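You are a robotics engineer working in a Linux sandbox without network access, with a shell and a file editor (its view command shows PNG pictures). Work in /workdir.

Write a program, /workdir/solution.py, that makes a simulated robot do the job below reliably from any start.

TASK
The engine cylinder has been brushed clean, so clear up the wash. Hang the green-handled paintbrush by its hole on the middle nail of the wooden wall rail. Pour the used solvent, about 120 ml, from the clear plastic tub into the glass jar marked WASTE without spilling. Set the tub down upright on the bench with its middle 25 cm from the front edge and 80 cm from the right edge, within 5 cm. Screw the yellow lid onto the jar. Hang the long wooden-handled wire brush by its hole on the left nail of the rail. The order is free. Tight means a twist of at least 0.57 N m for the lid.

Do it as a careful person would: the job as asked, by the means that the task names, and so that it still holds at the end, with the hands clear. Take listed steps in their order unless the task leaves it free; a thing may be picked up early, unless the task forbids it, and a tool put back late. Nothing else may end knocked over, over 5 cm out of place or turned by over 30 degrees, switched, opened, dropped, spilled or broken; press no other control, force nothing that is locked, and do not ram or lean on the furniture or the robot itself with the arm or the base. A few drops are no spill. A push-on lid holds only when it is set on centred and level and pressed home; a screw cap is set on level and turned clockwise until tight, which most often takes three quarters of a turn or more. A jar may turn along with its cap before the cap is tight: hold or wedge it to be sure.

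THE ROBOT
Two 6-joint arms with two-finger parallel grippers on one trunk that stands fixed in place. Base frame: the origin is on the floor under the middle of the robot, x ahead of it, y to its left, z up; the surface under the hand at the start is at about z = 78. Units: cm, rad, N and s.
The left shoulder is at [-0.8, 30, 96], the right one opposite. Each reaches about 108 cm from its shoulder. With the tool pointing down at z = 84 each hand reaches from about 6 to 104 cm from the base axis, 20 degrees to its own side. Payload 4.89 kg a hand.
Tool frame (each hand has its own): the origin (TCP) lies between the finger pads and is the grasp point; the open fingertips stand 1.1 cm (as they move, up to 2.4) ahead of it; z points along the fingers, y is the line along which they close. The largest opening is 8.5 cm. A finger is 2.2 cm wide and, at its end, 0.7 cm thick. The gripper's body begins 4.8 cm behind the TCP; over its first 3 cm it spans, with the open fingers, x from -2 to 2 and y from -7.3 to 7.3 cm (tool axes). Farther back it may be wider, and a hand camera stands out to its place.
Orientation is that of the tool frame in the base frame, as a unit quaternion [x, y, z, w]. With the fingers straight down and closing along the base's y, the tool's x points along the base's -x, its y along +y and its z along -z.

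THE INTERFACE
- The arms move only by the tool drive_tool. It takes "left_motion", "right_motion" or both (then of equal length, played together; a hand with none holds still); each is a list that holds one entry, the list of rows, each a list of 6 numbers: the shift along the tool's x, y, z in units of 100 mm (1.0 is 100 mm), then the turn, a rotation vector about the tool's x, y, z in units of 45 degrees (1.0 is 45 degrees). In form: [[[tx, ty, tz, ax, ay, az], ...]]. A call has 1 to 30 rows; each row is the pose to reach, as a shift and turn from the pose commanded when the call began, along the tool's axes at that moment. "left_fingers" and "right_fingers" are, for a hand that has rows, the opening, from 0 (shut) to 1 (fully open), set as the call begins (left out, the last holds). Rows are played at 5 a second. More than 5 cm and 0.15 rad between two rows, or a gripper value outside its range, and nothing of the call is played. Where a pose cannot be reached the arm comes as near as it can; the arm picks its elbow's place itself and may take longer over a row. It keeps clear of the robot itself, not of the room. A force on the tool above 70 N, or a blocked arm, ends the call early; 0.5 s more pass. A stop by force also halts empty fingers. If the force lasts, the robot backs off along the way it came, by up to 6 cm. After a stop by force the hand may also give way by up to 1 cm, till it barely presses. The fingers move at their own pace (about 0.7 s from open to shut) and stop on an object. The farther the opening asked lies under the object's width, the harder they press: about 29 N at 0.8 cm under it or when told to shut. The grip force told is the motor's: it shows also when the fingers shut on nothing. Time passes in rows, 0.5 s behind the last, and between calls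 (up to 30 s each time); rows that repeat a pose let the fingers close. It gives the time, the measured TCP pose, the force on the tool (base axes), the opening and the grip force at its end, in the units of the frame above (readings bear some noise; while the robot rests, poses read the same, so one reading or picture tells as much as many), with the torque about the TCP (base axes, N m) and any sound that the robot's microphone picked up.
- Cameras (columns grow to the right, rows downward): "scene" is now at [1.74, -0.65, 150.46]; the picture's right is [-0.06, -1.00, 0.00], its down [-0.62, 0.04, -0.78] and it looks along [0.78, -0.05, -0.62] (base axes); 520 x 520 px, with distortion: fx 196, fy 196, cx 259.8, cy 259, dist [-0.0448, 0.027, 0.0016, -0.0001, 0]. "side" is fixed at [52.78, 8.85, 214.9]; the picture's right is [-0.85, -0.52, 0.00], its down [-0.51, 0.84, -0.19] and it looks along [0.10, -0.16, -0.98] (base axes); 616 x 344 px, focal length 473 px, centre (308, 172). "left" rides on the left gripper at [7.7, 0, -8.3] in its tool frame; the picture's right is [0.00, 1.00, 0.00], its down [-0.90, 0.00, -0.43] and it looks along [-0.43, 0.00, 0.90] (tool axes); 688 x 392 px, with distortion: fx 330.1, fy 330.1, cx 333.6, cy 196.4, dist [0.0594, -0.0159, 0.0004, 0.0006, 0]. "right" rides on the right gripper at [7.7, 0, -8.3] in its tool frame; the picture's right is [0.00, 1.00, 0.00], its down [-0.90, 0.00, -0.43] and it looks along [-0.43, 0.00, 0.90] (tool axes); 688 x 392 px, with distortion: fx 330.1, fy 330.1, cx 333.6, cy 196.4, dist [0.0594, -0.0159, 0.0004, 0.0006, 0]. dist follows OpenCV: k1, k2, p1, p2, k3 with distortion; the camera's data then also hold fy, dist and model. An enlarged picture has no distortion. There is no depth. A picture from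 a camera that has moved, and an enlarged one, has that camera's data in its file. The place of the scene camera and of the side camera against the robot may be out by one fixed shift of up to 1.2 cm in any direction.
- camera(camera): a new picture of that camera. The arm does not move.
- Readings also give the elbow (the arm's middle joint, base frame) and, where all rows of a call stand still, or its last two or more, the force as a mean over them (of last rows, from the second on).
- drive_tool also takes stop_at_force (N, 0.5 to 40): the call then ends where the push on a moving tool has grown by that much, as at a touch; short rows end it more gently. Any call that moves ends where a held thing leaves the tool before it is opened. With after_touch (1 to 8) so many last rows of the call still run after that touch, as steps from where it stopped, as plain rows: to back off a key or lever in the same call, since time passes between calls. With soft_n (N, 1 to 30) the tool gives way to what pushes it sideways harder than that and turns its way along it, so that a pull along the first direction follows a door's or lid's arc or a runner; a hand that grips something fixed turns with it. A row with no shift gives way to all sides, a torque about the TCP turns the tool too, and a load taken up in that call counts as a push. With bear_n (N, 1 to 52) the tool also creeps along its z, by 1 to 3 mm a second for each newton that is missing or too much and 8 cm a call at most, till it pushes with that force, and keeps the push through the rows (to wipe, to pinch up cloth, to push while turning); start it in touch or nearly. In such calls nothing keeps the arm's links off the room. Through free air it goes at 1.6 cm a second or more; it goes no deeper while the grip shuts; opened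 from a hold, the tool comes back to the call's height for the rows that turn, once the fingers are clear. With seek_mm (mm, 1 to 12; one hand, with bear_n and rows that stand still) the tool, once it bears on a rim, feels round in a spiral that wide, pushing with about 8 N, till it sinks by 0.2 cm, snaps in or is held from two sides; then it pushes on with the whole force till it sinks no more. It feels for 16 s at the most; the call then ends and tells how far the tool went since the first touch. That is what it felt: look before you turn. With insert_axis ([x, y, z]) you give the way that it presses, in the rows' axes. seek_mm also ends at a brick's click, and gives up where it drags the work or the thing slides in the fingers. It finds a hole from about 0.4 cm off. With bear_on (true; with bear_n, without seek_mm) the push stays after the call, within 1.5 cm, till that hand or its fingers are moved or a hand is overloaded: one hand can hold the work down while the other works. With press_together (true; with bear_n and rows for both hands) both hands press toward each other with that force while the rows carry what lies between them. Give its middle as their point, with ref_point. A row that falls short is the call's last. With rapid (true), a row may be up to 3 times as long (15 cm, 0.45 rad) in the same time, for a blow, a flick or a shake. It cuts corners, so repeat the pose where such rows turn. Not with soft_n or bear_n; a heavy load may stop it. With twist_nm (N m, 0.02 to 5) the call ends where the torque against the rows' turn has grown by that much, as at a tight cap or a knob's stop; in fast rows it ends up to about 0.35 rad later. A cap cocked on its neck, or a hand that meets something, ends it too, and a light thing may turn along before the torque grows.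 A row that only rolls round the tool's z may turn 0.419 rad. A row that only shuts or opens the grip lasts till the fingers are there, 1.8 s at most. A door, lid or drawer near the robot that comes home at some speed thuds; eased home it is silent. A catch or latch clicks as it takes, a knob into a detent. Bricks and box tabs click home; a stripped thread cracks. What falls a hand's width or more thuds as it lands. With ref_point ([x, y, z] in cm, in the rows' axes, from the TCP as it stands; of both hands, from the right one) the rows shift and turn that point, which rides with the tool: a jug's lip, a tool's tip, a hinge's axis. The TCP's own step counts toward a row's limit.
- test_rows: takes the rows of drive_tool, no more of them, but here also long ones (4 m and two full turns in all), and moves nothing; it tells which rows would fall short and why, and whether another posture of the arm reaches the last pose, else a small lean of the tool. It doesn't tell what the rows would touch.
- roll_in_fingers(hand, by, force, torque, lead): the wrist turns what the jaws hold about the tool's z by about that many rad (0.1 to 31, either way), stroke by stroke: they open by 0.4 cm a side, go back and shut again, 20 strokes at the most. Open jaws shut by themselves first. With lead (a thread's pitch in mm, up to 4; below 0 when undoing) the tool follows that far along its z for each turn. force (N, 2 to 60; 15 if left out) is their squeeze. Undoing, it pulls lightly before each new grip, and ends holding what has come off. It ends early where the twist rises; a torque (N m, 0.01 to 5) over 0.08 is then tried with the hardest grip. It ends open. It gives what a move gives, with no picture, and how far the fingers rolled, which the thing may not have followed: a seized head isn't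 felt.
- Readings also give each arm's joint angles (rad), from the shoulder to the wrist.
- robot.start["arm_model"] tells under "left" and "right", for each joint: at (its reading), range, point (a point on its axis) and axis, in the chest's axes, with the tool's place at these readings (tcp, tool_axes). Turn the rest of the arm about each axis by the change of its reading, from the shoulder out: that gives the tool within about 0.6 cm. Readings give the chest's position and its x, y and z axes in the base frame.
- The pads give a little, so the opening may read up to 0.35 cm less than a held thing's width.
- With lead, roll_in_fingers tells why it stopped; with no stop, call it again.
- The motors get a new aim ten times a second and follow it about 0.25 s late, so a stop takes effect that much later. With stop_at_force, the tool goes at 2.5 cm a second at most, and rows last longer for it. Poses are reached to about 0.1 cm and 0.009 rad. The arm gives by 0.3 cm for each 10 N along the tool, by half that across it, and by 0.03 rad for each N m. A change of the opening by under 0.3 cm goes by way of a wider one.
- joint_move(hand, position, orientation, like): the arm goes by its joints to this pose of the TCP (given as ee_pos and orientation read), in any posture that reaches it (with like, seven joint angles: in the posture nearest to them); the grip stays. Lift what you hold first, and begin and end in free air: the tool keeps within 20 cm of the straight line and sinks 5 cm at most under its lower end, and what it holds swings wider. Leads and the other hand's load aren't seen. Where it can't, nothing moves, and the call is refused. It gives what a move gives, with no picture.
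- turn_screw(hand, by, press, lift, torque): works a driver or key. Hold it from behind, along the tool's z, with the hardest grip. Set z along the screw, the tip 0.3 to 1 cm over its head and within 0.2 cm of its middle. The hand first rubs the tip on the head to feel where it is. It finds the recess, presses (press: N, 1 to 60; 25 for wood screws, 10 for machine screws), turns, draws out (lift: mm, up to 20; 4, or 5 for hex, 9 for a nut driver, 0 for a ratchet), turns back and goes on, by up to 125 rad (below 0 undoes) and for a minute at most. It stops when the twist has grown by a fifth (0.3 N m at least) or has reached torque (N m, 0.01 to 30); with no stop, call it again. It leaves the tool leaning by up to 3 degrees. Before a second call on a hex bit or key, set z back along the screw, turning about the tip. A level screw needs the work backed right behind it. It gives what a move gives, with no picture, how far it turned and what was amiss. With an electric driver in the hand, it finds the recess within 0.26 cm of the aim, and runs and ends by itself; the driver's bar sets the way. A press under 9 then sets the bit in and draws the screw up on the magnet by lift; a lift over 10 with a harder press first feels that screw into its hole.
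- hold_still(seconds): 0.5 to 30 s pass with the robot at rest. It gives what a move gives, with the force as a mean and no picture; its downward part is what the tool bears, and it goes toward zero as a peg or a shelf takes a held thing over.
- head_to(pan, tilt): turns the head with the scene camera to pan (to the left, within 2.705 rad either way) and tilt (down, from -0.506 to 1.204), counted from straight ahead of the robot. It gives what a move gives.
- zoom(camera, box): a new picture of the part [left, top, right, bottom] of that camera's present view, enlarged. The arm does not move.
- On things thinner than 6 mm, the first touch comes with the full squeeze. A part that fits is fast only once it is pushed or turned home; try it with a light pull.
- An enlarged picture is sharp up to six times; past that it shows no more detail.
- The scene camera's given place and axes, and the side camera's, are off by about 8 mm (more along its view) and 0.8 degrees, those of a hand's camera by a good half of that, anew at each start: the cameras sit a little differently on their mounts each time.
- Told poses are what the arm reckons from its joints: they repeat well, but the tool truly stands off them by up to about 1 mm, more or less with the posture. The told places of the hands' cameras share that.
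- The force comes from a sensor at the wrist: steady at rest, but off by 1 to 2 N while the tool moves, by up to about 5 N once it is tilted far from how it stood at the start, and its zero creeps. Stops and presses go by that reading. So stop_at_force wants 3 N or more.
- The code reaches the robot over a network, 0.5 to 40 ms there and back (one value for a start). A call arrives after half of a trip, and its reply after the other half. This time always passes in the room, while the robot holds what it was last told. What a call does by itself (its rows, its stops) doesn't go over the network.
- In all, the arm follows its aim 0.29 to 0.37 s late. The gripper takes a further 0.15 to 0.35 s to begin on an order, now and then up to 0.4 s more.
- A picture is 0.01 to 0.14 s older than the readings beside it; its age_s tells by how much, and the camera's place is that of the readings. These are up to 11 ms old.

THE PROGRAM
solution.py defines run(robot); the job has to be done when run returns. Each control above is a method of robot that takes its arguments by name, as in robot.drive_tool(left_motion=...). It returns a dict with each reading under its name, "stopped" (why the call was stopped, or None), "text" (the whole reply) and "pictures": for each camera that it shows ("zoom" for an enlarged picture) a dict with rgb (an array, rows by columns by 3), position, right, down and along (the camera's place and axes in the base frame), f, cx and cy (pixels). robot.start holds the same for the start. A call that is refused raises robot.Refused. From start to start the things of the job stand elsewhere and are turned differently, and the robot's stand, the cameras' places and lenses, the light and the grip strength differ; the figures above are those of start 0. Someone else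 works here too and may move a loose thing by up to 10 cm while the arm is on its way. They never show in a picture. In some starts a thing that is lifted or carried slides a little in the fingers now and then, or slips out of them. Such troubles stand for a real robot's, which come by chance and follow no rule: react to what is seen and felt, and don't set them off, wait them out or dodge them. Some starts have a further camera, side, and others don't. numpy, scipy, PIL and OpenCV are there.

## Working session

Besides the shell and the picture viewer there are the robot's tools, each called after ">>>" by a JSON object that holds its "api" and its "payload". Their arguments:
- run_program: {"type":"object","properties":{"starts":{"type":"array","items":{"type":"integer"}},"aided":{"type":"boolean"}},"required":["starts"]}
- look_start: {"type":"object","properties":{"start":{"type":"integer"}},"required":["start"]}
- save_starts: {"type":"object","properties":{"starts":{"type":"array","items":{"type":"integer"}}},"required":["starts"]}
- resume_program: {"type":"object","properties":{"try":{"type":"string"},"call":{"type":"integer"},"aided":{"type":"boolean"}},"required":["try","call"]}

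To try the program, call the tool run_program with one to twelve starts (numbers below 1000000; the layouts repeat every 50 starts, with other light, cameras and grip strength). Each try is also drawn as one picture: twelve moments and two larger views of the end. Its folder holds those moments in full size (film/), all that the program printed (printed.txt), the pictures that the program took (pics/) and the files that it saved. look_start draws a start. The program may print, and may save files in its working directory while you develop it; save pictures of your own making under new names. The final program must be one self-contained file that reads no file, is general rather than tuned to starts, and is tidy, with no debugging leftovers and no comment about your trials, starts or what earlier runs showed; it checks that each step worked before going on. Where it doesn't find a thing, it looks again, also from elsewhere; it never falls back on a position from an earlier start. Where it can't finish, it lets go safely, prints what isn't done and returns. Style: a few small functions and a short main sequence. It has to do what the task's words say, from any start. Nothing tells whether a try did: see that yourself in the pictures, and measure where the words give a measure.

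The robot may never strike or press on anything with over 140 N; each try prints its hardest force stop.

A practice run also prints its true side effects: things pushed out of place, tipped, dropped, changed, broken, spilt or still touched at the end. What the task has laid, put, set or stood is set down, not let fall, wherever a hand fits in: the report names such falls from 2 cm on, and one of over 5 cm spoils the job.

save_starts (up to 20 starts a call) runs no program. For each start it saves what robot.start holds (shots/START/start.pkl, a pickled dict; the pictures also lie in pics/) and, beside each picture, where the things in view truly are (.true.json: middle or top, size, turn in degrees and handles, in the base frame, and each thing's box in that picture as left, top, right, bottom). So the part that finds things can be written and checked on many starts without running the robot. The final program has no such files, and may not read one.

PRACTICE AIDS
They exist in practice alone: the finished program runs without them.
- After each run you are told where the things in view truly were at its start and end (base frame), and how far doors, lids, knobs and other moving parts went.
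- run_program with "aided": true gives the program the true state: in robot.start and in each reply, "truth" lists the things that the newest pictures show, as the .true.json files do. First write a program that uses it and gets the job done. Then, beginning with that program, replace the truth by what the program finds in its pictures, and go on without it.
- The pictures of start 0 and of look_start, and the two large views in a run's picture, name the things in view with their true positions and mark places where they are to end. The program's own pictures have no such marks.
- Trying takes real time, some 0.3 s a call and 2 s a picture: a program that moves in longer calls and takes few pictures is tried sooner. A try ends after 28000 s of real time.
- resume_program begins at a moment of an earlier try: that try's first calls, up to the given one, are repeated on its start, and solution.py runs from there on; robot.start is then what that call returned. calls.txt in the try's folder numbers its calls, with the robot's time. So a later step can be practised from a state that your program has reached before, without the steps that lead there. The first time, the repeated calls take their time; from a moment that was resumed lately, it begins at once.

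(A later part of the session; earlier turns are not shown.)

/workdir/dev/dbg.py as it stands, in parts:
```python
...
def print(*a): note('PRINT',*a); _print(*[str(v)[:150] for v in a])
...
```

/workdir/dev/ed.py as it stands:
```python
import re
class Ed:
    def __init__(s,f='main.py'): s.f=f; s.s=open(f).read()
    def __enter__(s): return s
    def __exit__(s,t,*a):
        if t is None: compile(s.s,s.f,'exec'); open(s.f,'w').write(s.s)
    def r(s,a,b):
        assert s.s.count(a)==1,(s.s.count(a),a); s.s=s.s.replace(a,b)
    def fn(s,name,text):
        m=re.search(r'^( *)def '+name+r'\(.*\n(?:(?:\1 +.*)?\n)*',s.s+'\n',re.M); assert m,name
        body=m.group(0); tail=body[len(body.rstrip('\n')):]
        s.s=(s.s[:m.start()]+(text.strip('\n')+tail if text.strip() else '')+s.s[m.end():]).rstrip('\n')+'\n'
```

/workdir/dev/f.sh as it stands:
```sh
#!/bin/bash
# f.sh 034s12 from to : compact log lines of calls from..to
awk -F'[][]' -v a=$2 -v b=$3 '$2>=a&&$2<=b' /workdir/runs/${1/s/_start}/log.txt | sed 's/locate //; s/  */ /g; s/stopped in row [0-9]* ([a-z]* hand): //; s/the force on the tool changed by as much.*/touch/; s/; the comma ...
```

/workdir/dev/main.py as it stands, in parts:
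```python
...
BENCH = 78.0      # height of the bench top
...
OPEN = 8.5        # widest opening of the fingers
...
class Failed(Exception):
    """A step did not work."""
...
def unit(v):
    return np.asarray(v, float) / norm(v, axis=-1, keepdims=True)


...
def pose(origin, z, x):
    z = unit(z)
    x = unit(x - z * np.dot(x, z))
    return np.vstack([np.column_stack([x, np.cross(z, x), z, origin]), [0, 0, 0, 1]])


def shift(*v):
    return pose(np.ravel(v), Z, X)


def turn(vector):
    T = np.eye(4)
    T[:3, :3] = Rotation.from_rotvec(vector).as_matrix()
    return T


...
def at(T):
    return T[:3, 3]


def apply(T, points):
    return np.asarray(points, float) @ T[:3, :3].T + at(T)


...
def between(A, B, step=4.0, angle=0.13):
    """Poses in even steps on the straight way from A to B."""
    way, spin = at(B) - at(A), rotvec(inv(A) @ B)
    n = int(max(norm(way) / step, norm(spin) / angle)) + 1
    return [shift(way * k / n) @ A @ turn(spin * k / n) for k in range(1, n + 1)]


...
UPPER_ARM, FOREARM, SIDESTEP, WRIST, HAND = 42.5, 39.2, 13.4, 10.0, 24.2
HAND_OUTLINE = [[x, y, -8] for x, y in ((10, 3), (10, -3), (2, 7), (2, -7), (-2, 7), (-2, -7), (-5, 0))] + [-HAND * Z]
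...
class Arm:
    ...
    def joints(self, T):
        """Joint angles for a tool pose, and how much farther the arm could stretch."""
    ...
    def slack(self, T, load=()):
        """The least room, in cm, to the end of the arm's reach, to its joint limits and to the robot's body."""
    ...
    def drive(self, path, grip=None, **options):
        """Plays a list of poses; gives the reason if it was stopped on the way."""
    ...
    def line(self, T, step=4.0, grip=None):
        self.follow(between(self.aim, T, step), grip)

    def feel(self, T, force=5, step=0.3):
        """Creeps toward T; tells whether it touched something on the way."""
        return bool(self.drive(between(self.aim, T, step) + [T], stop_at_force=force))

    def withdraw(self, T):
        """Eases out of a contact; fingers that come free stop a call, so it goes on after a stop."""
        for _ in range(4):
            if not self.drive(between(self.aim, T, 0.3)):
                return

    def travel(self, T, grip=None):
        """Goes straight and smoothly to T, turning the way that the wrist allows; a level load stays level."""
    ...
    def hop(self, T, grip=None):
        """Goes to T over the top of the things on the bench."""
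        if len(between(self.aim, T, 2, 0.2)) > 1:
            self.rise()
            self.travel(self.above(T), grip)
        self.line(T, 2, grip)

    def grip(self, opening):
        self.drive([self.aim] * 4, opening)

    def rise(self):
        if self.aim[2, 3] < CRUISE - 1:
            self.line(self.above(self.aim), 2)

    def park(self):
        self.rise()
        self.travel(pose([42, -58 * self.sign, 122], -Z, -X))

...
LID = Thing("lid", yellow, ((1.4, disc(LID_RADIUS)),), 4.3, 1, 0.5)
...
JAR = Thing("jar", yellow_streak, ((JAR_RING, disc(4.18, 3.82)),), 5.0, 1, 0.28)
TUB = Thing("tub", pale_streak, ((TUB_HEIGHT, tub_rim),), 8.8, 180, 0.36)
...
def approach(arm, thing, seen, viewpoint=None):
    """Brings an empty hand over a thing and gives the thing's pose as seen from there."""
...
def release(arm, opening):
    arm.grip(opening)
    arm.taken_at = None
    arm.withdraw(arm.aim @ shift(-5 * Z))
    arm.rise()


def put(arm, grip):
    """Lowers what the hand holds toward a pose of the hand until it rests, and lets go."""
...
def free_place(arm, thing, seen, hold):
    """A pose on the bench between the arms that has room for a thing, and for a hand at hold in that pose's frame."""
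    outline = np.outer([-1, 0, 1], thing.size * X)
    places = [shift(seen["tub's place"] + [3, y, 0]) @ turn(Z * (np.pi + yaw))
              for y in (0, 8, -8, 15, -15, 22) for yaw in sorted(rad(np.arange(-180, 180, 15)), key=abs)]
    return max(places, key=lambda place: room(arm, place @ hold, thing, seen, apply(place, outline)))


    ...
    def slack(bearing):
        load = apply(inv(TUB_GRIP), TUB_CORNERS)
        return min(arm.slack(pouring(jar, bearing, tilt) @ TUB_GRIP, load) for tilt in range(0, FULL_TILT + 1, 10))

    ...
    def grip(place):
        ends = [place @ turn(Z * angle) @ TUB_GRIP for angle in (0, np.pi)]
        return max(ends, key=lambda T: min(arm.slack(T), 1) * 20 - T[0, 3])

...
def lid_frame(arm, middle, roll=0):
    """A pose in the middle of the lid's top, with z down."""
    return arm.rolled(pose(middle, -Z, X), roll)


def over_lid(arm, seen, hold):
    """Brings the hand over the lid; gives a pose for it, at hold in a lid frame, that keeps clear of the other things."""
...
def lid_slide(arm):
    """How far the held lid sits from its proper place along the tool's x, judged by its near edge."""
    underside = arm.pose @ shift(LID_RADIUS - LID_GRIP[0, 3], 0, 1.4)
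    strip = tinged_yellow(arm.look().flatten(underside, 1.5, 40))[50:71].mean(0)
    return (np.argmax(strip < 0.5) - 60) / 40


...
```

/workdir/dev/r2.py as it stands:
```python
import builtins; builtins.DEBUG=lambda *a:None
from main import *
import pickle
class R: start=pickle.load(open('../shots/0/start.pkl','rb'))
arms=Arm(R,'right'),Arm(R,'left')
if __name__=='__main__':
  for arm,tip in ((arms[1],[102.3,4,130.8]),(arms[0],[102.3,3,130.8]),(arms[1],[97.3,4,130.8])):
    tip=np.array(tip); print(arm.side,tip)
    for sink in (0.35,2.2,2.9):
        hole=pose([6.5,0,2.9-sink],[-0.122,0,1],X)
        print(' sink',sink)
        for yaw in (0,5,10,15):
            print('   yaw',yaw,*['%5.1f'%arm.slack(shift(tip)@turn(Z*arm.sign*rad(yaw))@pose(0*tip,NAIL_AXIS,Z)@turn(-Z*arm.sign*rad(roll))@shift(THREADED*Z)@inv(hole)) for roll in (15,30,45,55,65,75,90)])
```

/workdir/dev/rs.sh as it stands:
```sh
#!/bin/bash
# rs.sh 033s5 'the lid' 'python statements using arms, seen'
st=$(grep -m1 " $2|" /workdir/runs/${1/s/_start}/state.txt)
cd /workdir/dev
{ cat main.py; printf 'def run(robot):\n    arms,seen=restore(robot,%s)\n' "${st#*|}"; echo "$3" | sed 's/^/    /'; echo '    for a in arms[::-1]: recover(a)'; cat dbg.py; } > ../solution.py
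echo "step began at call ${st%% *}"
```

```bash
cd /workdir/dev; ./f.sh 036s62 9 80 | grep -v '\. [lr] .*[0-9]$' | grep -v '# sight\|# hangs' | awk '!/~ wire brush \[[6-9].* 1[0-9][0-9]\.[0-9]\]|~ wire brush \[10/' | head -24; n=$(grep -m1 "STEP flip" ../runs/036_start62/log.txt | tr -d '[' | cut -d']' -f1);  ./f.sh 036s62 $((n+3)) $((n+36)) 100 | grep -v '\. l 5'
```

```text
[10] ~ wire brush [68.8 27.3 83.0] -7.00 0 h[-2.49 0.03 2.78]
[12] ~ wire brush [53.7 -5.9 102.4] -60.00 55 h[-2.57 0.06 2.76]
[13] ~ wire brush [53.6 -5.9 80.3] -60.00 55 h[-2.53 0.02 2.75]
[14] ~ wire brush [53.8 -5.8 79.4] -57.00 83 h[-2.54 0.89 3.08]
[17] STEP the wire brush
[28] wire brush 13 c 0.84 ok [54.61 -4.99 79.5 ] err [ 0.81 0.81 -0.5 ] 0.67 0.78 0.84
[30] wire brush 13 c 0.84 ok [54.61 -4.99 79.5 ] err [ 0.81 0.81 -0.5 ] 0.67 0.78 0.84
[35] ~ wire brush [53.8 -5.8 82.5] -55.00 85 h[-2.34 -1.  1.91]
[36] ~ wire brush [53.9 -5.8 102.0] -55.00 85 h[-2.35 -0.96 1.96]
[37] ~ wire brush [54.7 -12.2 102.1] 103.00 19 h[-2.23 -0.82 1.95]
[39] ~ wire brush [54.6 -12.6 89.6] 106.00 14 h[-2.24 -0.91 1.97]
[40] ~ wire brush [54.6 -12.6 82.7] 106.00 14 h[-2.26 -0.82 1.94]
[41] ~ wire brush [54.6 -12.6 80.3] 106.00 14 h[-2.27 -0.87 2. ]
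[41] ~ cylinder barrel [87.9 -11.6 84.3] -91.00 0
[41] . r 30 [56.72 -14.38 81.8] F [-1.7 0.6 -2.9] gap 1.40 30.60 !! the right wrist leant on something up to 28 N touch
[43] ~ cylinder barrel [90.7 -11.8 84.3] -101.00 0
[43] . r 17 [61.23 -13.15 83.46] F [-2.4 0.1 -2.2] gap 3.98 0.00 !! the right wrist leant on something up to 10 N
[49] wire brush 13 c 0.87 ok [ 54.91 -12.75 81.4 ] err [ 0.01 -0.25 -0.5 ] 0.87 0.75 0.48
[51] wire brush 13 c 0.86 ok [ 54.91 -12.75 81.4 ] err [ 0.01 -0.25 -0.5 ] 0.86 0.75 0.49
[55] ~ wire brush [54.8 -12.6 83.0] 104.00 0 h[-5.86 -0.05 1.31]
[56] ~ wire brush [54.9 -12.5 102.0] 104.00 0 h[-5.86 -0.11 1.35]
[69] # thread [ 2.43 0.01 -0.41] [6.45 0.15 1.04] [-0.08 -6.6 1.33]
[78] STEP flip
[81] lid 13 c 0.75 ok [ 47.06 -29.94 79.4 ] err [0.06 0.06]
[82] . r 10 [48.83 -28.57 86.86] F [-0.1 0.6 -1.4] gap 8.50 0.10
[83] . r 17 [48.84 -28.6 79.88] F [-0.5 -0.1 -0.6] gap 8.50 0.00
[84] . r 4 [48.77 -28.56 79.9] F [-0.8 0.1 -1.0] gap 8.07 30.60
[85] ~ lid [46.9 -30.0 81.7] -90.00 0 h[0.62 0.07 2.59]
[85] . r 9 [48.82 -28.58 82.87] F [-0.6 -0.3 -1.6] gap 8.07 31.10
[86] ~ lid [47.0 -30.0 102.9] -90.00 0 h[ 0.64 -0.  2.58]
[86] . r 13 [48.88 -28.52 104.05] F [-0.6 0.0 -1.7] gap 8.07 30.60
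[87] ~ lid [47.3 -28.1 78.8] 125.00 0
[87] . r 30 [49.92 -24.09 104.01] F [-0.9 0.8 -0.6] gap 3.63 2.30 !! heard: thud LEFT
[87] ! flip:  (LEFT
[88] . r 11 [48.87 -28.48 104.01] F [-0.4 0.7 -1.3] gap 0.00 22.70
[89] . r 10 [48.94 -28.5 88.91] F [-0.8 0.1 -0.8] gap 0.00 22.90
[90] . r 16 [48.95 -28.61 81.86] F [-0.6 0.0 -1.0] gap 0.00 22.80
[91] . r 30 [48.95 -28.6 81.86] F [-0.1 -0.1 -0.6] gap 0.00 21.30 !! touch
[92] . r 4 [48.96 -28.6 81.86] F [-0.4 0.2 -0.7] gap 2.50 0.10
[93] . r 17 [52.03 -26.14 84.99] F [-0.5 -0.1 -1.4] gap 2.50 0.10
[94] . r 12 [51.95 -26.1 103.97] F [-0.6 0.0 -1.6] gap 2.50 0.10
[95] . r 20 [42.01 -57.84 122.05] F [0.0 -0.1 0.0] gap 2.50 0.00
[97] . r 22 [58.49 -20.94 103.93] F [-0.5 0.1 -1.0] gap 8.46 0.00
[98] . r 9 [58.54 -20.94 90.05] F [-0.7 0.0 -0.9] gap 8.46 0.00
[99] lid 13 c 0.78 ok [ 47.31 -27.81 79.4 ] err [0.11 0.09]
[100] . r 9 [58.51 -20.95 103.93] F [-0.6 0.3 -1.5] gap 8.46 0.10
[101] . r 6 [58.2 -18.23 103.92] F [-0.3 -0.1 -0.9] gap 8.46 0.10
[102] . r 9 [58.27 -18.24 90.08] F [-0.5 0.0 -0.8] gap 8.46 0.00
[103] lid 13 c 0.75 ok [ 47.31 -27.81 79.4 ] err [0.11 0.09]
[104] . r 10 [49.1 -26.31 86.71] F [0.0 0.7 -0.9] gap 8.46 0.00
[105] . r 17 [49.08 -26.36 79.79] F [-0.7 0.4 -0.6] gap 8.46 0.00
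[106] . r 4 [49.1 -26.36 79.81] F [-1.0 0.5 2.6] gap 8.00 30.40
[107] ~ lid [47.2 -28.0 81.7] 126.00 0 h[0.84 0.05 2.61]
[107] . r 9 [49.14 -26.35 82.73] F [-0.4 0.4 -1.5] gap 8.00 30.70
[108] ~ lid [47.1 -28.0 103.0] 126.00 0 h[0.85 0.05 2.62]
[108] . r 13 [49.05 -26.34 104.03] F [-0.5 0.5 -1.4] gap 8.00 31.00
[109] ~ lid [53.8 -8.0 102.3] 4.00 114 h[ 0.63 -0.01 2.64]
[109] . r 30 [53.98 -5.89 104.0] F [-0.5 -0.3 -0.5] gap 8.00 30.60
[110] ~ lid [54.5 14.0 78.7] -8.00 0
[110] . r 8 [54.27 -4.81 103.99] F [-0.8 -0.1 -0.7] gap 0.00 16.70 !! heard: thud LEFT
[110] ! flip:  (LEFT
[111] . r 30 [43.67 -50.22 119.5] F [0.3 0.6 0.2] gap 0.00 24.50
[112] . r 13 [41.92 -57.95 122.1] F [0.2 0.5 -0.2] gap 0.00 24.60
[114] . r 23 [58.22 -18.23 104.08] F [-0.6 -0.1 -1.1] gap 8.50 0.10
```

```bash
cd /workdir/dev; ./f.sh 036s62 115 130 170 | grep -v '\. l 5'; ./f.sh 036s62 150 179 | grep -v '\. [lr] .*[0-9]$'
```

```text
[115] . r 9 [58.28 -18.21 90.17] F [-0.5 0.1 -1.1] gap 8.50 0.00
[116] lid 13 c 0.00 NONE [ 33.31 -41.81 79.4 ] err [-21.19 -55.81]
[117] . r 9 [58.25 -18.22 104.04] F [-0.6 0.2 -1.4] gap 8.50 0.00
[118] . r 15 [44.24 -27.85 121.44] F [-0.1 0.2 -0.2] gap 8.50 0.10
[119] . r 3 [44.24 -27.85 121.44] F [0.0 0.1 0.1] gap 8.50 0.00
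[120] lid 45 c 0.62 ok [54.44 14.25 79.4 ] err [-0.06 0.25]
[121] . r 21 [62.44 4.4 104.02] F [-1.1 -0.1 -0.9] gap 8.50 0.10
[122] . r 10 [64.74 6.29 97.85] F [-1.6 0.8 -0.1] gap 8.50 0.00 !! right hand out of reach approached as far as the arm can: row 4 (row 4: joint 3 at its end (1 is at the
[122] ! flip:  (a pose was out of reach)
[123] . r 6 [62.47 4.46 104.02] F [-1.3 0.4 -0.8] gap 8.50 0.10
[124] . r 30 [41.62 -57.95 121.91] F [-0.2 0.0 0.2] gap 8.50 0.00
[125] . r 2 [41.62 -57.94 121.91] F [-0.1 0.4 0.5] gap 8.50 0.10
[127] . r 30 [62.83 4.39 104.16] F [-1.1 -0.2 -0.8] gap 8.50 0.00
[128] . r 2 [62.82 4.39 104.16] F [-1.6 0.0 -0.8] gap 8.50 0.00
[129] . r 10 [64.68 6.02 98.88] F [-1.5 0.0 -0.4] gap 8.50 0.10 !! right hand out of reach approached as far as the arm can: row 4 (row 4: joint 3 at its end (1 is at the
[129] ! flip:  (a pose was out of reach)
[130] . r 5 [62.49 4.28 103.98] F [-1.5 0.2 -1.4] gap 8.50 0.10
[150] . r 10 [64.51 5.0 101.96] F [-1.4 0.5 -0.6] gap 8.50 0.10 !! right hand out of reach approached as far as the arm 
[150] ! flip:  (a pose was out of reach)
[154] STEP the lid
[157] jar 13 c 0.80 ok [ 55.88 -47.31 90.4 ] err [-0.02 0.09]
[160] lid 13 c 0.88 ok [54.38 14.19 79.4 ] err [-0.12 0.19]
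[161] # upside_down 1.00
[166] ~ lid [54.6 14.1 81.7] -9.00 0 h[-2.26 -0.13 0.79]
[167] ~ lid [54.1 14.0 103.3] -9.00 0 h[-2.2  -0.08 0.82]
[168] ~ lid [59.4 -49.4 102.8] -30.00 1 h[-2.15 -0.05 0.84]
[169] ~ lid [60.5 -49.3 102.6] -30.00 1 h[-2.13 -0.06 0.84]
[170] jar 13 c 0.84 ok [ 55.88 -47.38 90.4 ] err [-0.02 0.02]
[172] # set_lid -0.07 [-0.04 -0.05 0.14]
[173] ~ lid [56.1 -47.3 93.8] -30.00 1 h[-2.19 0.02 0.78]
[174] ~ lid [55.9 -47.3 91.7] -30.00 1 h[-2.12 0.01 0.88]
[174] . r 28 [53.92 -46.49 92.54] F [0.1 0.4 0.9] gap 8.07 29.00 !! touch
[179] cpu 22.20
```

```bash
cd /workdir/dev; python3 - <<'E'
from ed import Ed
with Ed() as e:
    e.fn('room','''
def room(arm, grip, thing, seen, outline=()):
    """The room that a hand and the outline of its thing have; a low wrist has none over the crowded back of the bench."""
    points, wrist = np.vstack([apply(grip, HAND_OUTLINE), *outline]), apply(grip, -HAND * Z)
    gaps = [norm((points - at(seen[other]))[:, :2], axis=1).min() - other.size
            for other in seen if isinstance(other, Thing) and other is not thing]
    return min(5, arm.slack(grip), max(seen["tub's place"][0] + 10 - wrist[0], wrist[2] - BENCH - 20), *gaps)
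''')
    e.r("HAND_OUTLINE = [[x, y, -8] for x, y in ((10, 3), (10, -3), (2, 7), (2, -7), (-2, 7), (-2, -7), (-5, 0))] + [-HAND * Z]\n",
        "HAND_OUTLINE = [[x, y * side, z] for x, y, z in ((10, 3, -8), (2, 7, -7), (-2, 7, -7), (0, 2, -16), (0, 3, -27))\n                for side in (1, -1)]\n")
    e.r("lambda lid: grip(lid) @ shift(-16 * Z)","lambda lid: shift(16 * Z) @ grip(lid)")
    e.fn('recover','''
def recover(arm):
    """Backs away from the wall, puts back what the hand still holds, and parks."""
    for _ in range(3):
        try:
            if arm.aim[0, 2] > 0.7 and arm.aim[0, 3] > 80:
                arm.line(shift(-15 * X) @ arm.aim, 1)
            if arm.taken_at is not None:
                arm.grip(0)
                if arm.gap > 0.12:
                    put(arm, arm.taken_at)
                arm.taken_at = None
            arm.park()
            return
        except (Failed, arm.robot.Refused) as trouble:
            print(f"Could not clear the {arm.side} hand: {trouble}")
''')
E
ls ../runs | tail -25 | tr '\n' ' '; ./rs.sh 033s52 'the lid' "
r,l=arms
attempt('flip',lambda arms,seen:turn_over(r,seen),arms,seen)
attempt('the lid',lambda arms,seen:set_lid(r,seen),arms,seen)"
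```

```text
028_start22 029_start22 030_start22 031_start22 032_start12 033_start52 033_start62 033_start63 033_start65 033_start70 033_start72 033_start78 033_start86 033_start87 033_start91 033_start94 033_start99 034_start12 034_start62 034_start65 034_start86 034_start87 034_start99 035_start86 036_start62 step began at call 169
```

>>> {"api": "resume_program", "payload": {"try": "033_start52", "call": 169, "aided": true}}

```text
start 52: the program ran to its end; ended at 939 s after 214 calls; force stops 0; side effects: none; picture: runs/037_start52/film.png
truly, at the start (base frame, cm): pale bristled brush middle [79.3, -22.4, 84.1], turned 54.0 degrees; middle nail top [99.5, -2.0, 130.4], turned -90.0 degrees; wash tub middle [84.7, -22.8, 80.7], turned -144.0 degrees; waste jar middle [55.8, -24.9, 84.9], turned 161.0 degrees; wash bench top [62.2, 0.0, 78.0], turned -90.0 degrees; wire brush middle [36.8, 20.7, 80.0], turned -33.0 degrees; left nail top [99.5, 9.0, 130.4], turned -90.0 degrees
truly, at the end (base frame, cm): pale bristled brush middle [99.9, -2.1, 122.7], turned -169.0 degrees; middle nail top [99.5, -2.0, 130.4], turned -90.0 degrees; wash tub middle [46.7, -4.1, 80.7], turned 179.0 degrees; waste jar middle [55.8, -24.9, 84.9], turned 161.0 degrees; wash bench top [62.2, 0.0, 78.0], turned -90.0 degrees; wire brush middle [99.9, 9.1, 117.7], turned 172.0 degrees; left nail top [99.5, 9.0, 130.4], turned -90.0 degrees; parts scale tare button middle [49.9, 64.5, 79.9], slid to -0.0 (shut 0.0, open 0.2); vice jaw middle [21.9, -69.0, 85.0], slid to 0.0 (shut 0.0, open 8.0)
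truly, parts that move: parts scale tare button slides from 0 (shut) to 2 (open) mm: -0 at the start, -0 to -0 on the way, -0 at the end; vice jaw slides from 0 (shut) to 80 (open) mm: 0 at the start, 0 to 0 on the way, 0 at the end; top spares chest drawer slides from 0 (shut) to 315 (open) mm: 0 at the start, 0 to 0 on the way, 0 at the end
Trouble with flip: the right arm did not get through (stopped in row 9 (right hand): the held thing left the tool; the commanded pose is now the measu
Trouble with the lid: the right arm did not get through (stopped in row 6 (right hand): the held thing left the tool; the commanded pose is now the me
Could not clear the right hand: the right arm did not get through (stopped in row 2 (right hand): the held thing left the tool; the commanded pose is 
Trouble with the lid: the grip missed
Trouble with the lid: the right arm did not get through (stopped in row 9 (right hand): the held thing left the tool; the commanded pose is now the me
Trouble with the lid: it lay upside down
Trouble with the lid: the right arm did not get through (stopped in row 9 (right hand): the held thing left the tool; the commanded pose is now the me
Trouble with the lid: the right arm did not get through (stopped in row 7 (right hand): the held thing left the tool; the commanded pose is now the me
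Trouble with the lid: the right arm did not get through (stopped in row 6 (right hand): the held thing left the tool; the commanded pose is now the me
```

```bash
cd /workdir/dev; ./f.sh 037s52 0 170 | grep -v '\. [lr] .*[0-9]$' | grep -v '~ lid.* 10[0-9]\.[0-9]\]' | head -40
```

```text
[3] STEP flip
[6] lid 13 c 0.90 ok [ 41.94 -24.88 79.4 ] err [-0.06 0.12]
[10] ~ lid [42.0 -25.0 81.7] -90.00 0 h[ 0.54 -0.  2.49]
[11] ~ lid [42.1 -26.3 78.7] -91.00 0
[11] . r 13 [41.86 -27.35 96.85] F [0.5 -0.4 1.0] gap 0.00 12.60 !! LEFT
[11] ! flip:  (LEFT
[18] lid 13 c 0.90 ok [ 42. -26.19 79.4 ] err [-0.1 0.11]
[20] lid 13 c 0.90 ok [ 42.06 -26.19 79.4 ] err [-0.04 0.11]
[24] ~ lid [42.0 -26.2 81.7] -90.00 0 h[0.63 0.  2.54]
[28] ~ lid [50.3 13.4 91.3] 105.00 115 h[ 0.67 -0.03 2.48]
[29] ~ lid [50.3 13.4 84.3] 105.00 115 h[ 0.66 -0.02 2.47]
[30] ~ lid [50.3 13.4 82.1] 105.00 115 h[0.67 0.02 2.48]
[30] . r 30 [49.31 15.09 83.77] F [-1.9 -0.1 1.5] gap 8.05 26.50 !! touch
[31] ~ lid [49.8 16.2 78.7] 102.00 180 h[4.89 0.99 1.51]
[33] STEP the lid
[37] jar 13 c 0.79 ok [ 55.62 -24.94 90.4 ] err [-0.17 -0.04]
[40] lid 13 c 0.81 ok [49.75 16.25 79.4 ] err [-0.05 0.05]
[42] lid 13 c 0.81 ok [49.75 16.25 79.4 ] err [-0.05 0.05]
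[43] # upside_down 0.67
[48] lid 13 c 0.82 ok [49.88 16.12 79.4 ] err [ 0.08 -0.07]
[52] ~ lid [50.5 13.2 78.7] 99.00 180 h[ 1.17 -0.03 6.08]
[52] . r 9 [49.35 18.48 81.73] F [-1.7 0.4 1.1] gap 1.20 2.10 !! LEFT
[52] ! the lid:  (LEFT
[53] . r 4 [49.4 18.44 81.57] F [-2.0 -0.1 1.1] gap 0.00 17.90 !! LEFT
[54] . r 14 [49.41 18.42 81.61] F [-2.4 -0.1 0.1] gap 0.00 22.50 !! LEFT
[54] PRINT Could not clear the right hand:  (LEFT
[61] jar 13 c 0.79 ok [ 55.62 -24.88 90.4 ] err [-0.17 0.02]
[64] lid 13 c 0.76 ok [50.25 12.75 79.4 ] err [-0.15 0.15]
[68] lid 13 c 0.82 ok [50.38 12.69 79.4 ] err [-0.02 0.09]
[69] # upside_down 0.67
[74] lid 13 c 0.81 ok [50.44 12.5 79.4 ] err [ 0.04 -0.1 ]
[77] ~ lid [50.6 10.8 78.8] 100.00 180 h[1.59 0.01 4.06]
[77] ! the lid: the grip missed
[79] . r 25 [49.88 14.82 80.14] F [-1.8 -0.7 0.3] gap 5.57 0.10 !! touch
[80] ~ lid [50.7 9.2 78.7] 118.00 180 h[2.46 0.22 5.24]
[88] jar 13 c 0.79 ok [ 55.62 -24.94 90.4 ] err [-0.17 -0.04]
[92] lid 13 c 0.79 ok [50.69 9.38 79.4 ] err [-0.01 0.18]
[96] lid 13 c 0.83 ok [50.69 9.31 79.4 ] err [-0.01 0.11]
[97] # upside_down 0.66
[102] lid 13 c 0.79 ok [50.69 9.12 79.4 ] err [-0.01 -0.07]
```

```bash
cd /workdir/dev; ./rs.sh 033s52 'the lid' "
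r,l=arms
g=over_lid(r,seen,LID_GRIP); r.travel(shift(7*Z)@g); r.feel(g,6,.45)
for d in (0,0.6,1.2,2.0):
    r.feel(g@shift(-d*X),4,.1); f=r.force; a=apply(inv(r.pose),TRUTH['lid']['centre']); r.grip(0); print(d,f,a,r.gap,apply(inv(r.pose),TRUTH['lid']['centre'])); r.grip(OPEN); print(r.gap)
r.line(shift(3*Z)@r.aim,.3); print(TRUTH['lid'])"
```

```text
step began at call 169
```

>>> {"api": "resume_program", "payload": {"try": "033_start52", "call": 169, "aided": true}}

```text
start 52: the program ran to its end; ended at 473 s after 24 calls; force stops 0; side effects: none; picture: runs/038_start52/film.png
truly, at the start (base frame, cm): pale bristled brush middle [79.3, -22.4, 84.1], turned 54.0 degrees; middle nail top [99.5, -2.0, 130.4], turned -90.0 degrees; wash tub middle [84.7, -22.8, 80.7], turned -144.0 degrees; waste jar middle [55.8, -24.9, 84.9], turned 161.0 degrees; wash bench top [62.2, 0.0, 78.0], turned -90.0 degrees; wire brush middle [36.8, 20.7, 80.0], turned -33.0 degrees; left nail top [99.5, 9.0, 130.4], turned -90.0 degrees
truly, at the end (base frame, cm): pale bristled brush middle [99.9, -2.1, 122.7], turned -169.0 degrees; middle nail top [99.5, -2.0, 130.4], turned -90.0 degrees; wash tub middle [46.6, 0.2, 80.7], turned -180.0 degrees; waste jar middle [55.8, -24.9, 84.9], turned 161.0 degrees; wash bench top [62.2, 0.0, 78.0], turned -90.0 degrees; wire brush middle [99.9, 9.1, 117.7], turned 172.0 degrees; left nail top [99.5, 9.0, 130.4], turned -90.0 degrees; parts scale tare button middle [49.9, 64.5, 79.9], slid to -0.0 (shut 0.0, open 0.2); vice jaw middle [21.9, -69.0, 85.0], slid to 0.0 (shut 0.0, open 8.0)
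truly, parts that move: parts scale tare button slides from 0 (shut) to 2 (open) mm: -0 at the start, -0 to -0 on the way, -0 at the end; vice jaw slides from 0 (shut) to 80 (open) mm: 0 at the start, 0 to 0 on the way, 0 at the end
0 [-0.6  0.5  1.3] [-2.26  0.02  0.76] 8.05 [-2.35  0.01  0.68]
8.51
0.6 [-0.8  0.3  0.5] [-1.71 -0.05  0.75] 8.33 [-1.72  0.01  0.68]
8.51
1.2 [-0.9  0.   0.5] [-1.18 -0.01  0.78] 8.44 [-1.18  0.09  0.71]
8.51
2.0 [-0.3 -0.4  0.8] [-0.51  0.02  0.72] 8.51 [-0.39  0.02  0.65]
8.51
{'name': 'lid', 'centre': [42.1, -25.0, 78.7], 'size': [8.6, 8.5, 1.5], 'yaw': -91.0, 'tilt': 0, 'foot_top_z': [78.0, 79.5]}
```

```bash
cd /workdir/dev; python3 - <<'E'
from ed import Ed
with Ed() as e:
    e.fn('take','''
def take(arm, grip, opening, thinnest, thickest, aside=0 * Z):
    """Grips what lies at a pose under the hand and lifts it; the fingers come down aside of that pose and slide in."""
    arm.travel(shift(aside + 7 * Z) @ grip, opening)
    if arm.feel(shift(aside) @ grip, 6, 0.45) and arm.pose[2, 3] > grip[2, 3] + 0.3:
        raise Failed("the fingers met something on their way down")
    arm.drive(between(arm.aim, shift(-aside) @ arm.aim, 0.12))
    arm.grip(0)
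    arm.taken_at = grip
    if not thinnest < arm.gap < thickest:
        raise Failed("the grip missed")
    arm.line(shift(3 * Z) @ grip, 0.5)
    arm.rise()
    if arm.gap < thinnest:
        raise Failed("it slipped out of the fingers")
''')
    e.r('''# The lid is as wide as the open hand, so it is gripped off its middle and turned by pressing on its top.
LID_GRIP = shift(2.1, 0, 0)
SLANT_GRIP = shift(-2.35, 0, -0.45) @ turn(Y * rad(50))
TIPPING = pose(5.9 * Z''','''# The lid is as wide as the open hand, so the fingers slide onto it from one side, and turn it by pressing on its top.
LID_GRIP = shift(1.1, 0, 0)
SLANT_GRIP = shift(-1, 0, -0.45) @ turn(Y * rad(50))
TIPPING = pose(6.1 * Z''')
    e.r('''def upside_down(picture''','''def take_lid(arm, grip, lid):
    take(arm, grip, OPEN, 7.5, 8.7, 1.4 * unit((at(grip) - at(lid)) * [1, 1, 0]))


def upside_down(picture''')
    e.r('''    take(arm, over_lid(arm, seen, SLANT_GRIP), OPEN, 7.0, 8.45)
    goal = free_place(arm, LID, seen, TIPPING)
    put(arm, goal @ TIPPING)
''','''    take_lid(arm, over_lid(arm, seen, SLANT_GRIP), seen[LID])
    goal = free_place(arm, LID, seen, TIPPING)
    arm.hop(goal @ TIPPING)
    release(arm, OPEN)
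''')
    e.r("take(arm, grip, OPEN, 7.0, 8.45, gently=True)","take_lid(arm, grip, seen[LID])")
    e.r("    arm.grip(0)\n    slide = lid_slide(arm)\n","    slide = lid_slide(arm)\n")
    e.r("if arm.gap < 6.5 or abs(slide) > 1:","if abs(slide) > 1:")
    e.r("+ [2.1, 0, -0.7]","+ [1.1, 0, -0.7]")
    e.r("shift(-5, 0, -11)","shift(-6, 0, -11)")
    e.r('''@ inv(LID_GRIP)
    release(arm, OPEN)''','''@ inv(LID_GRIP)
    arm.grip(OPEN)
    arm.withdraw(arm.aim @ shift(1.2 * X))
    release(arm, OPEN)''')
E
./rs.sh 033s52 'the lid' "
r,l=arms
attempt('flip',lambda arms,seen:turn_over(r,seen),arms,seen)
attempt('the lid',close_jar,arms,seen)"
```

```text
step began at call 169
```

>>> {"api": "resume_program", "payload": {"try": "033_start52", "call": 169, "aided": true}}

```text
start 52: the program ran to its end; ended at 1054 s after 274 calls; force stops 0; side effects: none; picture: runs/039_start52/film.png
truly, at the start (base frame, cm): pale bristled brush middle [79.3, -22.4, 84.1], turned 54.0 degrees; middle nail top [99.5, -2.0, 130.4], turned -90.0 degrees; wash tub middle [84.7, -22.8, 80.7], turned -144.0 degrees; waste jar middle [55.8, -24.9, 84.9], turned 161.0 degrees; wash bench top [62.2, 0.0, 78.0], turned -90.0 degrees; wire brush middle [36.8, 20.7, 80.0], turned -33.0 degrees; left nail top [99.5, 9.0, 130.4], turned -90.0 degrees
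truly, at the end (base frame, cm): pale bristled brush middle [99.9, -2.1, 122.7], turned -169.0 degrees; middle nail top [99.5, -2.0, 130.4], turned -90.0 degrees; wash tub middle [46.7, -0.3, 80.7], turned 177.0 degrees; waste jar middle [55.7, -24.9, 84.9], turned 152.0 degrees; wash bench top [62.2, 0.0, 78.0], turned -90.0 degrees; wire brush middle [99.9, 9.1, 117.7], turned 172.0 degrees; left nail top [99.5, 9.0, 130.4], turned -90.0 degrees; parts scale tare button middle [49.9, 64.5, 79.9], slid to -0.0 (shut 0.0, open 0.2); vice jaw middle [21.9, -69.0, 85.0], slid to 0.0 (shut 0.0, open 8.0)
truly, parts that move: parts scale tare button slides from 0 (shut) to 2 (open) mm: -0 at the start, -0 to -0 on the way, -0 at the end; top spares chest drawer slides from 0 (shut) to 315 (open) mm: 0 at the start, 0 to 0 on the way, 0 at the end; vice jaw slides from 0 (shut) to 80 (open) mm: 0 at the start, 0 to 0 on the way, 0 at the end
Trouble with the lid: it lay upside down
Trouble with the lid: it lay upside down
Trouble with the lid: it lay upside down
Trouble with the lid: the right arm did not get through (stopped in row 12 (right hand): the held thing left the tool; the commanded pose is now the m
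Trouble with the lid: it lay upside down
```

```bash
cd /workdir/dev; ./f.sh 039s52 0 270 | grep -v '\. [lr] .*[0-9]$' | grep -v '~ lid.* 10[0-9]\.[0-9]\]\|jar 13' | head -36
```

```text
[3] STEP flip
[6] lid 13 c 0.90 ok [ 41.94 -24.88 79.4 ] err [-0.06 0.12]
[11] ~ lid [41.9 -24.9 81.7] -89.00 0 h[-0.31 0.02 1.51]
[15] ~ lid [50.0 13.9 84.0] 112.00 119 h[-0.43 -0.07 1.39]
[16] ~ lid [48.1 17.7 78.7] 116.00 180 h[ 6.18 0.18 -0.17]
[18] STEP the lid
[26] lid 13 c 0.87 ok [48.06 17.69 79.4 ] err [-0.04 -0.01]
[30] lid 13 c 0.82 ok [48.06 17.75 79.4 ] err [-0.04 0.05]
[31] # upside_down 0.66
[36] lid 13 c 0.84 ok [48.12 17.56 79.4 ] err [ 0.02 -0.14]
[41] ~ lid [48.1 17.6 81.8] 116.00 180 h[-0.12 0.02 1.43]
[45] ~ lid [50.0 14.1 83.5] 93.00 65 h[-0.06 -0.  1.43]
[46] ~ lid [53.3 9.2 78.7] -46.00 180 h[1.79 0.39 8.8 ]
[48] ! the lid: it lay upside down
[58] lid 13 c 0.73 ok [53.25 9.31 79.4 ] err [-0.05 0.11]
[62] lid 13 c 0.84 ok [53.31 9.25 79.4 ] err [0.01 0.05]
[63] # upside_down 0.66
[68] lid 13 c 0.78 ok [53.38 9.06 79.4 ] err [ 0.08 -0.14]
[73] ~ lid [53.4 9.2 81.7] -46.00 180 h[-0.27 -0.03 1.48]
[77] ~ lid [50.1 14.0 83.6] -121.00 65 h[-0.1  0.01 1.47]
[78] ~ lid [53.4 8.8 78.7] 158.00 180 h[1.75 0.25 9.12]
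[80] ! the lid: it lay upside down
[90] lid 13 c 0.73 ok [53.31 8.94 79.4 ] err [-0.09 0.14]
[94] lid 13 c 0.84 ok [53.38 8.94 79.4 ] err [-0.02 0.14]
[95] # upside_down 0.66
[100] lid 13 c 0.77 ok [53.38 8.75 79.4 ] err [-0.02 -0.05]
[105] ~ lid [53.4 8.8 81.8] 158.00 180 h[-0.15 -0.03 1.48]
[109] ~ lid [50.1 13.9 83.5] 43.00 65 h[-0.1  -0.  1.58]
[110] ~ lid [53.9 8.8 78.7] 12.00 180 h[1.57 0.73 9.34]
[112] ! the lid: it lay upside down
[122] lid 13 c 0.71 ok [53.88 8.88 79.4 ] err [-0.02 0.07]
[126] lid 13 c 0.84 ok [53.94 8.81 79.4 ] err [0.04 0.01]
[127] # upside_down 0.66
[132] lid 13 c 0.77 ok [53.94 8.69 79.4 ] err [ 0.04 -0.11]
[137] ~ lid [53.9 8.7 81.7] 12.00 180 h[-0.28 0.01 1.53]
[141] ~ lid [52.9 9.3 78.7] -142.00 180 h[2.56 0.19 8.65]
```

```bash
cd /workdir/dev; ./f.sh 039s52 190 274 | grep -v '\. [lr] .*[0-9]$' | grep -v '~ lid.* 10[0-9]\.[0-9]\]\|jar 13 c 0.7' | tail -9; python3 - <<'E'
from ed import Ed
with Ed() as e:
    e.r('''SLANT_GRIP = shift(-1, 0, -0.45) @ turn(Y * rad(50))
TIPPING = pose(6.1 * Z, -Z, X) @ turn(-Y * rad(65))''','''SLANT_GRIP = shift(0.9, 0, -0.4) @ turn(-Y * rad(43))
TIPPING = pose(4.6 * Z, -Z, X) @ turn(Y * rad(80))''')
    e.fn('over_lid','''
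def lid_grip(arm, seen, hold):
    """A pose of the hand, at hold in a lid frame, that keeps clear of the other things."""
    grips = [lid_frame(arm, at(seen[LID]), roll) @ hold for roll in sorted(rad(np.arange(-160, 161, 20)), key=abs)]
    return max(grips, key=lambda grip: room(arm, grip, LID, seen))
''')
    e.fn('take_lid','''
def take_lid(arm, seen, hold):
    grip = lid_grip(arm, seen, hold)
    take(arm, grip, OPEN, 7.5, 8.7, 1.4 * unit((at(grip) - at(seen[LID])) * [1, 1, 0]))
''')
    e.fn('turn_over','''
def turn_over(arm, seen):
    """Takes the lid from aslant and stands it on its edge, leaning so that it tips onto its other face."""
    arm.hop(shift(14 * Z) @ lid_grip(arm, seen, SLANT_GRIP))
    take_lid(arm, seen, SLANT_GRIP)
    seen[LID] = free_place(arm, LID, seen, TIPPING)
    put(arm, seen[LID] @ TIPPING)
''')
    e.r("    grip = over_lid(arm, seen, LID_GRIP)\n","    approach(arm, LID, seen, lambda _: shift(16 * Z) @ lid_grip(arm, seen, LID_GRIP))\n")
    e.r("take_lid(arm, grip, seen[LID])","take_lid(arm, seen, LID_GRIP)")
    e.r("wrist[2] - BENCH - 19)","wrist[2] - BENCH - 19)")
E
cat > t17.py <<'E'
from r2 import *
np.set_printoptions(precision=2,suppress=True,linewidth=200)
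r=arms[0]
for jar in ((55.8,-24.9),(45,-40),(60,-10),(66,-30)):
    seen={"tub's place":np.array([47.2,0,78]),JAR:shift(*jar,90),TUB:shift(47,0,83),LID:shift(42,-25,79.4)}
    P=free_place(r,LID,seen,TIPPING); g=P@TIPPING
    print(jar,at(P),g[:3,2],'room %.1f slack %.1f'%(room(r,g,LID,seen),r.slack(g)),r.joints(g)[0])
E
python3 t17.py
```

```text
[198] # set_lid -0.17 [-0.18 -0.05 -0.1 ]
[199] ~ lid [55.7 -24.9 94.0] 70.00 0 h[-1.27 -0.07 0.61]
[200] ~ lid [55.7 -24.9 91.7] 70.00 1 h[-1.24 -0.01 0.68]
[200] . r 28 [54.46 -24.97 92.38] F [0.7 0.0 0.4] gap 8.49 27.90 !! touch
[208] lid on the jar 13 c 0.81 ok [ 55.54 -25.01 92.4 ] err [-0.16 -0.01]
[212] . r 18 [55.49 -24.99 94.45] F [0.3 0.9 1.1] gap 5.52 0.70 !! touch
[268] . r 30 [55.44 -25.07 94.15] F [0.8 0.2 0.0] gap 5.52 0.10 !! LEFT
[270] # tighten 4.96 [0.45 0.48 0.52 0.55 0.64 0.65 0.67 0.67 0.7 0.7 0.72 0.72 0.7 0.69]
[274] cpu 4.01
(55.8, -24.9) [ 50.2 -15.   78. ] [-0.25  0.95 -0.17] room -0.9 slack -0.9 [-0.19  0.64  1.98  1.43  0.48  0.34]
(45, -40) [ 50.2 -15.   78. ] [-0.25  0.95 -0.17] room -0.9 slack -0.9 [-0.19  0.64  1.98  1.43  0.48  0.34]
(60, -10) [ 50.2 -15.   78. ] [-0.25  0.95 -0.17] room -0.9 slack -0.9 [-0.19  0.64  1.98  1.43  0.48  0.34]
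(66, -30) [ 50.2 -15.   78. ] [-0.25  0.95 -0.17] room -0.9 slack -0.9 [-0.19  0.64  1.98  1.43  0.48  0.34]
```

```bash
cd /workdir/dev; python3 - <<'E'
from ed import Ed
with Ed() as e:
    e.r("TIPPING = pose(4.6 * Z, -Z, X) @ turn(Y * rad(80))","TIPPING = pose(4.8 * Z, -Z, X) @ turn(Y * rad(76))")
    e.r("return min(5, arm.slack(grip), max(","return min(5, 4 * arm.slack(grip), max(")
    e.r('''+ [3, y, 0]) @ turn(Z * (np.pi + yaw))
              for y in (0, 8, -8, 15, -15, 22) for yaw''','''+ [x, y, 0]) @ turn(Z * (np.pi + yaw)) for x in (3, -7)
              for y in (0, 8, -8, 15, -15, 22, -22) for yaw''')
E
python3 t17.py; ./rs.sh 033s52 'the lid' "
r,l=arms
attempt('flip',lambda arms,seen:(approach(r,LID,seen),turn_over(r,seen)),arms,seen)
attempt('the lid',lambda arms,seen:set_lid(r,seen),arms,seen)"
```

```text
(55.8, -24.9) [ 40.2 -22.   78. ] [-0.25  0.94 -0.24] room 2.3 slack 0.9 [-0.4   0.46  2.28  1.55  0.7   0.3 ]
(45, -40) [40.2  8.  78. ] [-0.49 -0.84 -0.24] room 1.5 slack 1.2 [ 0.83  1.38  0.34  0.4   1.78 -0.05]
(60, -10) [ 40.2 -22.   78. ] [-0.49  0.84 -0.24] room 4.5 slack 1.1 [-0.3   0.54  2.1   1.39  0.85  0.22]
(66, -30) [ 40.2 -22.   78. ] [-0.49  0.84 -0.24] room 4.5 slack 1.1 [-0.3   0.54  2.1   1.39  0.85  0.22]
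step began at call 169
```

>>> {"api": "resume_program", "payload": {"try": "033_start52", "call": 169, "aided": true}}

```text
start 52: the program ran to its end; ended at 618 s after 79 calls; force stops 0; side effects: none; picture: runs/040_start52/film.png
truly, at the start (base frame, cm): pale bristled brush middle [79.3, -22.4, 84.1], turned 54.0 degrees; middle nail top [99.5, -2.0, 130.4], turned -90.0 degrees; wash tub middle [84.7, -22.8, 80.7], turned -144.0 degrees; waste jar middle [55.8, -24.9, 84.9], turned 161.0 degrees; wash bench top [62.2, 0.0, 78.0], turned -90.0 degrees; wire brush middle [36.8, 20.7, 80.0], turned -33.0 degrees; left nail top [99.5, 9.0, 130.4], turned -90.0 degrees
truly, at the end (base frame, cm): pale bristled brush middle [99.9, -2.1, 122.7], turned -169.0 degrees; middle nail top [99.5, -2.0, 130.4], turned -90.0 degrees; wash tub middle [46.6, 0.2, 80.7], turned -180.0 degrees; waste jar middle [55.8, -24.9, 84.9], turned 160.0 degrees; wash bench top [62.2, 0.0, 78.0], turned -90.0 degrees; wire brush middle [99.9, 9.1, 117.7], turned 172.0 degrees; left nail top [99.5, 9.0, 130.4], turned -90.0 degrees; parts scale tare button middle [49.9, 64.5, 79.9], slid to -0.0 (shut 0.0, open 0.2); vice jaw middle [21.9, -69.0, 85.0], slid to 0.0 (shut 0.0, open 8.0)
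truly, parts that move: parts scale tare button slides from 0 (shut) to 2 (open) mm: -0 at the start, -0 to -0 on the way, -0 at the end; vice jaw slides from 0 (shut) to 80 (open) mm: 0 at the start, 0 to 0 on the way, 0 at the end
Trouble with the lid: it lay upside down
```

```bash
cd /workdir/dev; ./f.sh 040s52 0 270 | grep -v '\. [lr] .*[0-9]$' | grep -v '~ lid.* 10[0-9]\.[0-9]\]\|jar 13' | head -30
```

```text
[3] STEP flip
[6] lid 13 c 0.85 ok [ 41.88 -25.06 79.4 ] err [-0.12 -0.06]
[14] ~ lid [41.9 -25.0 81.6] -90.00 3 h[0.11 0.05 1.38]
[18] ~ lid [39.0 -20.6 91.5] -84.00 122 h[0.04 0.  1.39]
[19] ~ lid [39.1 -20.6 84.6] -83.00 125 h[0.05 0.08 1.35]
[20] ~ lid [39.1 -20.6 81.9] -83.00 125 h[0.13 0.07 1.38]
[20] . r 30 [39.39 -21.94 82.1] F [1.0 -1.5 1.8] gap 8.44 27.10 !! touch
[21] ~ lid [39.8 -23.0 78.7] -79.00 180 h[-3.57 0.11 -0.28]
[23] STEP the lid
[29] lid 13 c 0.81 ok [ 39.69 -23.06 79.4 ] err [-0.11 -0.06]
[31] lid 13 c 0.82 ok [ 39.69 -23.06 79.4 ] err [-0.11 -0.06]
[32] # upside_down 0.66
[40] ~ lid [39.7 -22.9 81.8] -78.00 180 h[-0.05 -0.03 1.47]
[44] ~ lid [39.0 -20.5 91.4] -100.00 61 h[-0.07 0.02 1.49]
[45] ~ lid [39.0 -20.5 84.4] -100.00 61 h[-0.03 -0.  1.5 ]
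[46] ~ lid [39.0 -20.4 82.0] -99.00 60 h[-0.05 0.03 1.53]
[46] . r 30 [39.36 -21.83 82.42] F [0.9 -1.3 0.5] gap 8.51 28.20 !! touch
[48] ~ lid [39.6 -22.7 78.7] -88.00 0 h[-3.82 0.06 5.01]
[49] ! the lid: it lay upside down
[57] lid 13 c 0.87 ok [ 39.5 -22.75 79.4 ] err [-0.1 -0.05]
[59] lid 13 c 0.87 ok [ 39.5 -22.75 79.4 ] err [-0.1 -0.05]
[60] # upside_down 0.97
[65] ~ lid [39.6 -22.7 81.7] -88.00 0 h[-1.28 0.04 0.68]
[70] # set_lid 0.17 [ 0.05 -0.02 0.04]
[71] ~ lid [55.9 -25.0 93.8] -97.00 3 h[-1.1 -0.  0.8]
[72] ~ lid [55.8 -25.0 91.9] -97.00 3 h[-1.06 -0.04 0.72]
[72] . r 28 [54.74 -25.04 92.62] F [0.1 0.5 1.3] gap 8.35 26.90 !! touch
[79] cpu 1.29
```

```bash
cd /workdir/dev; cp main.py main_v2.py; cat main.py dbg.py > ../solution.py
```

```text
(no output)
```

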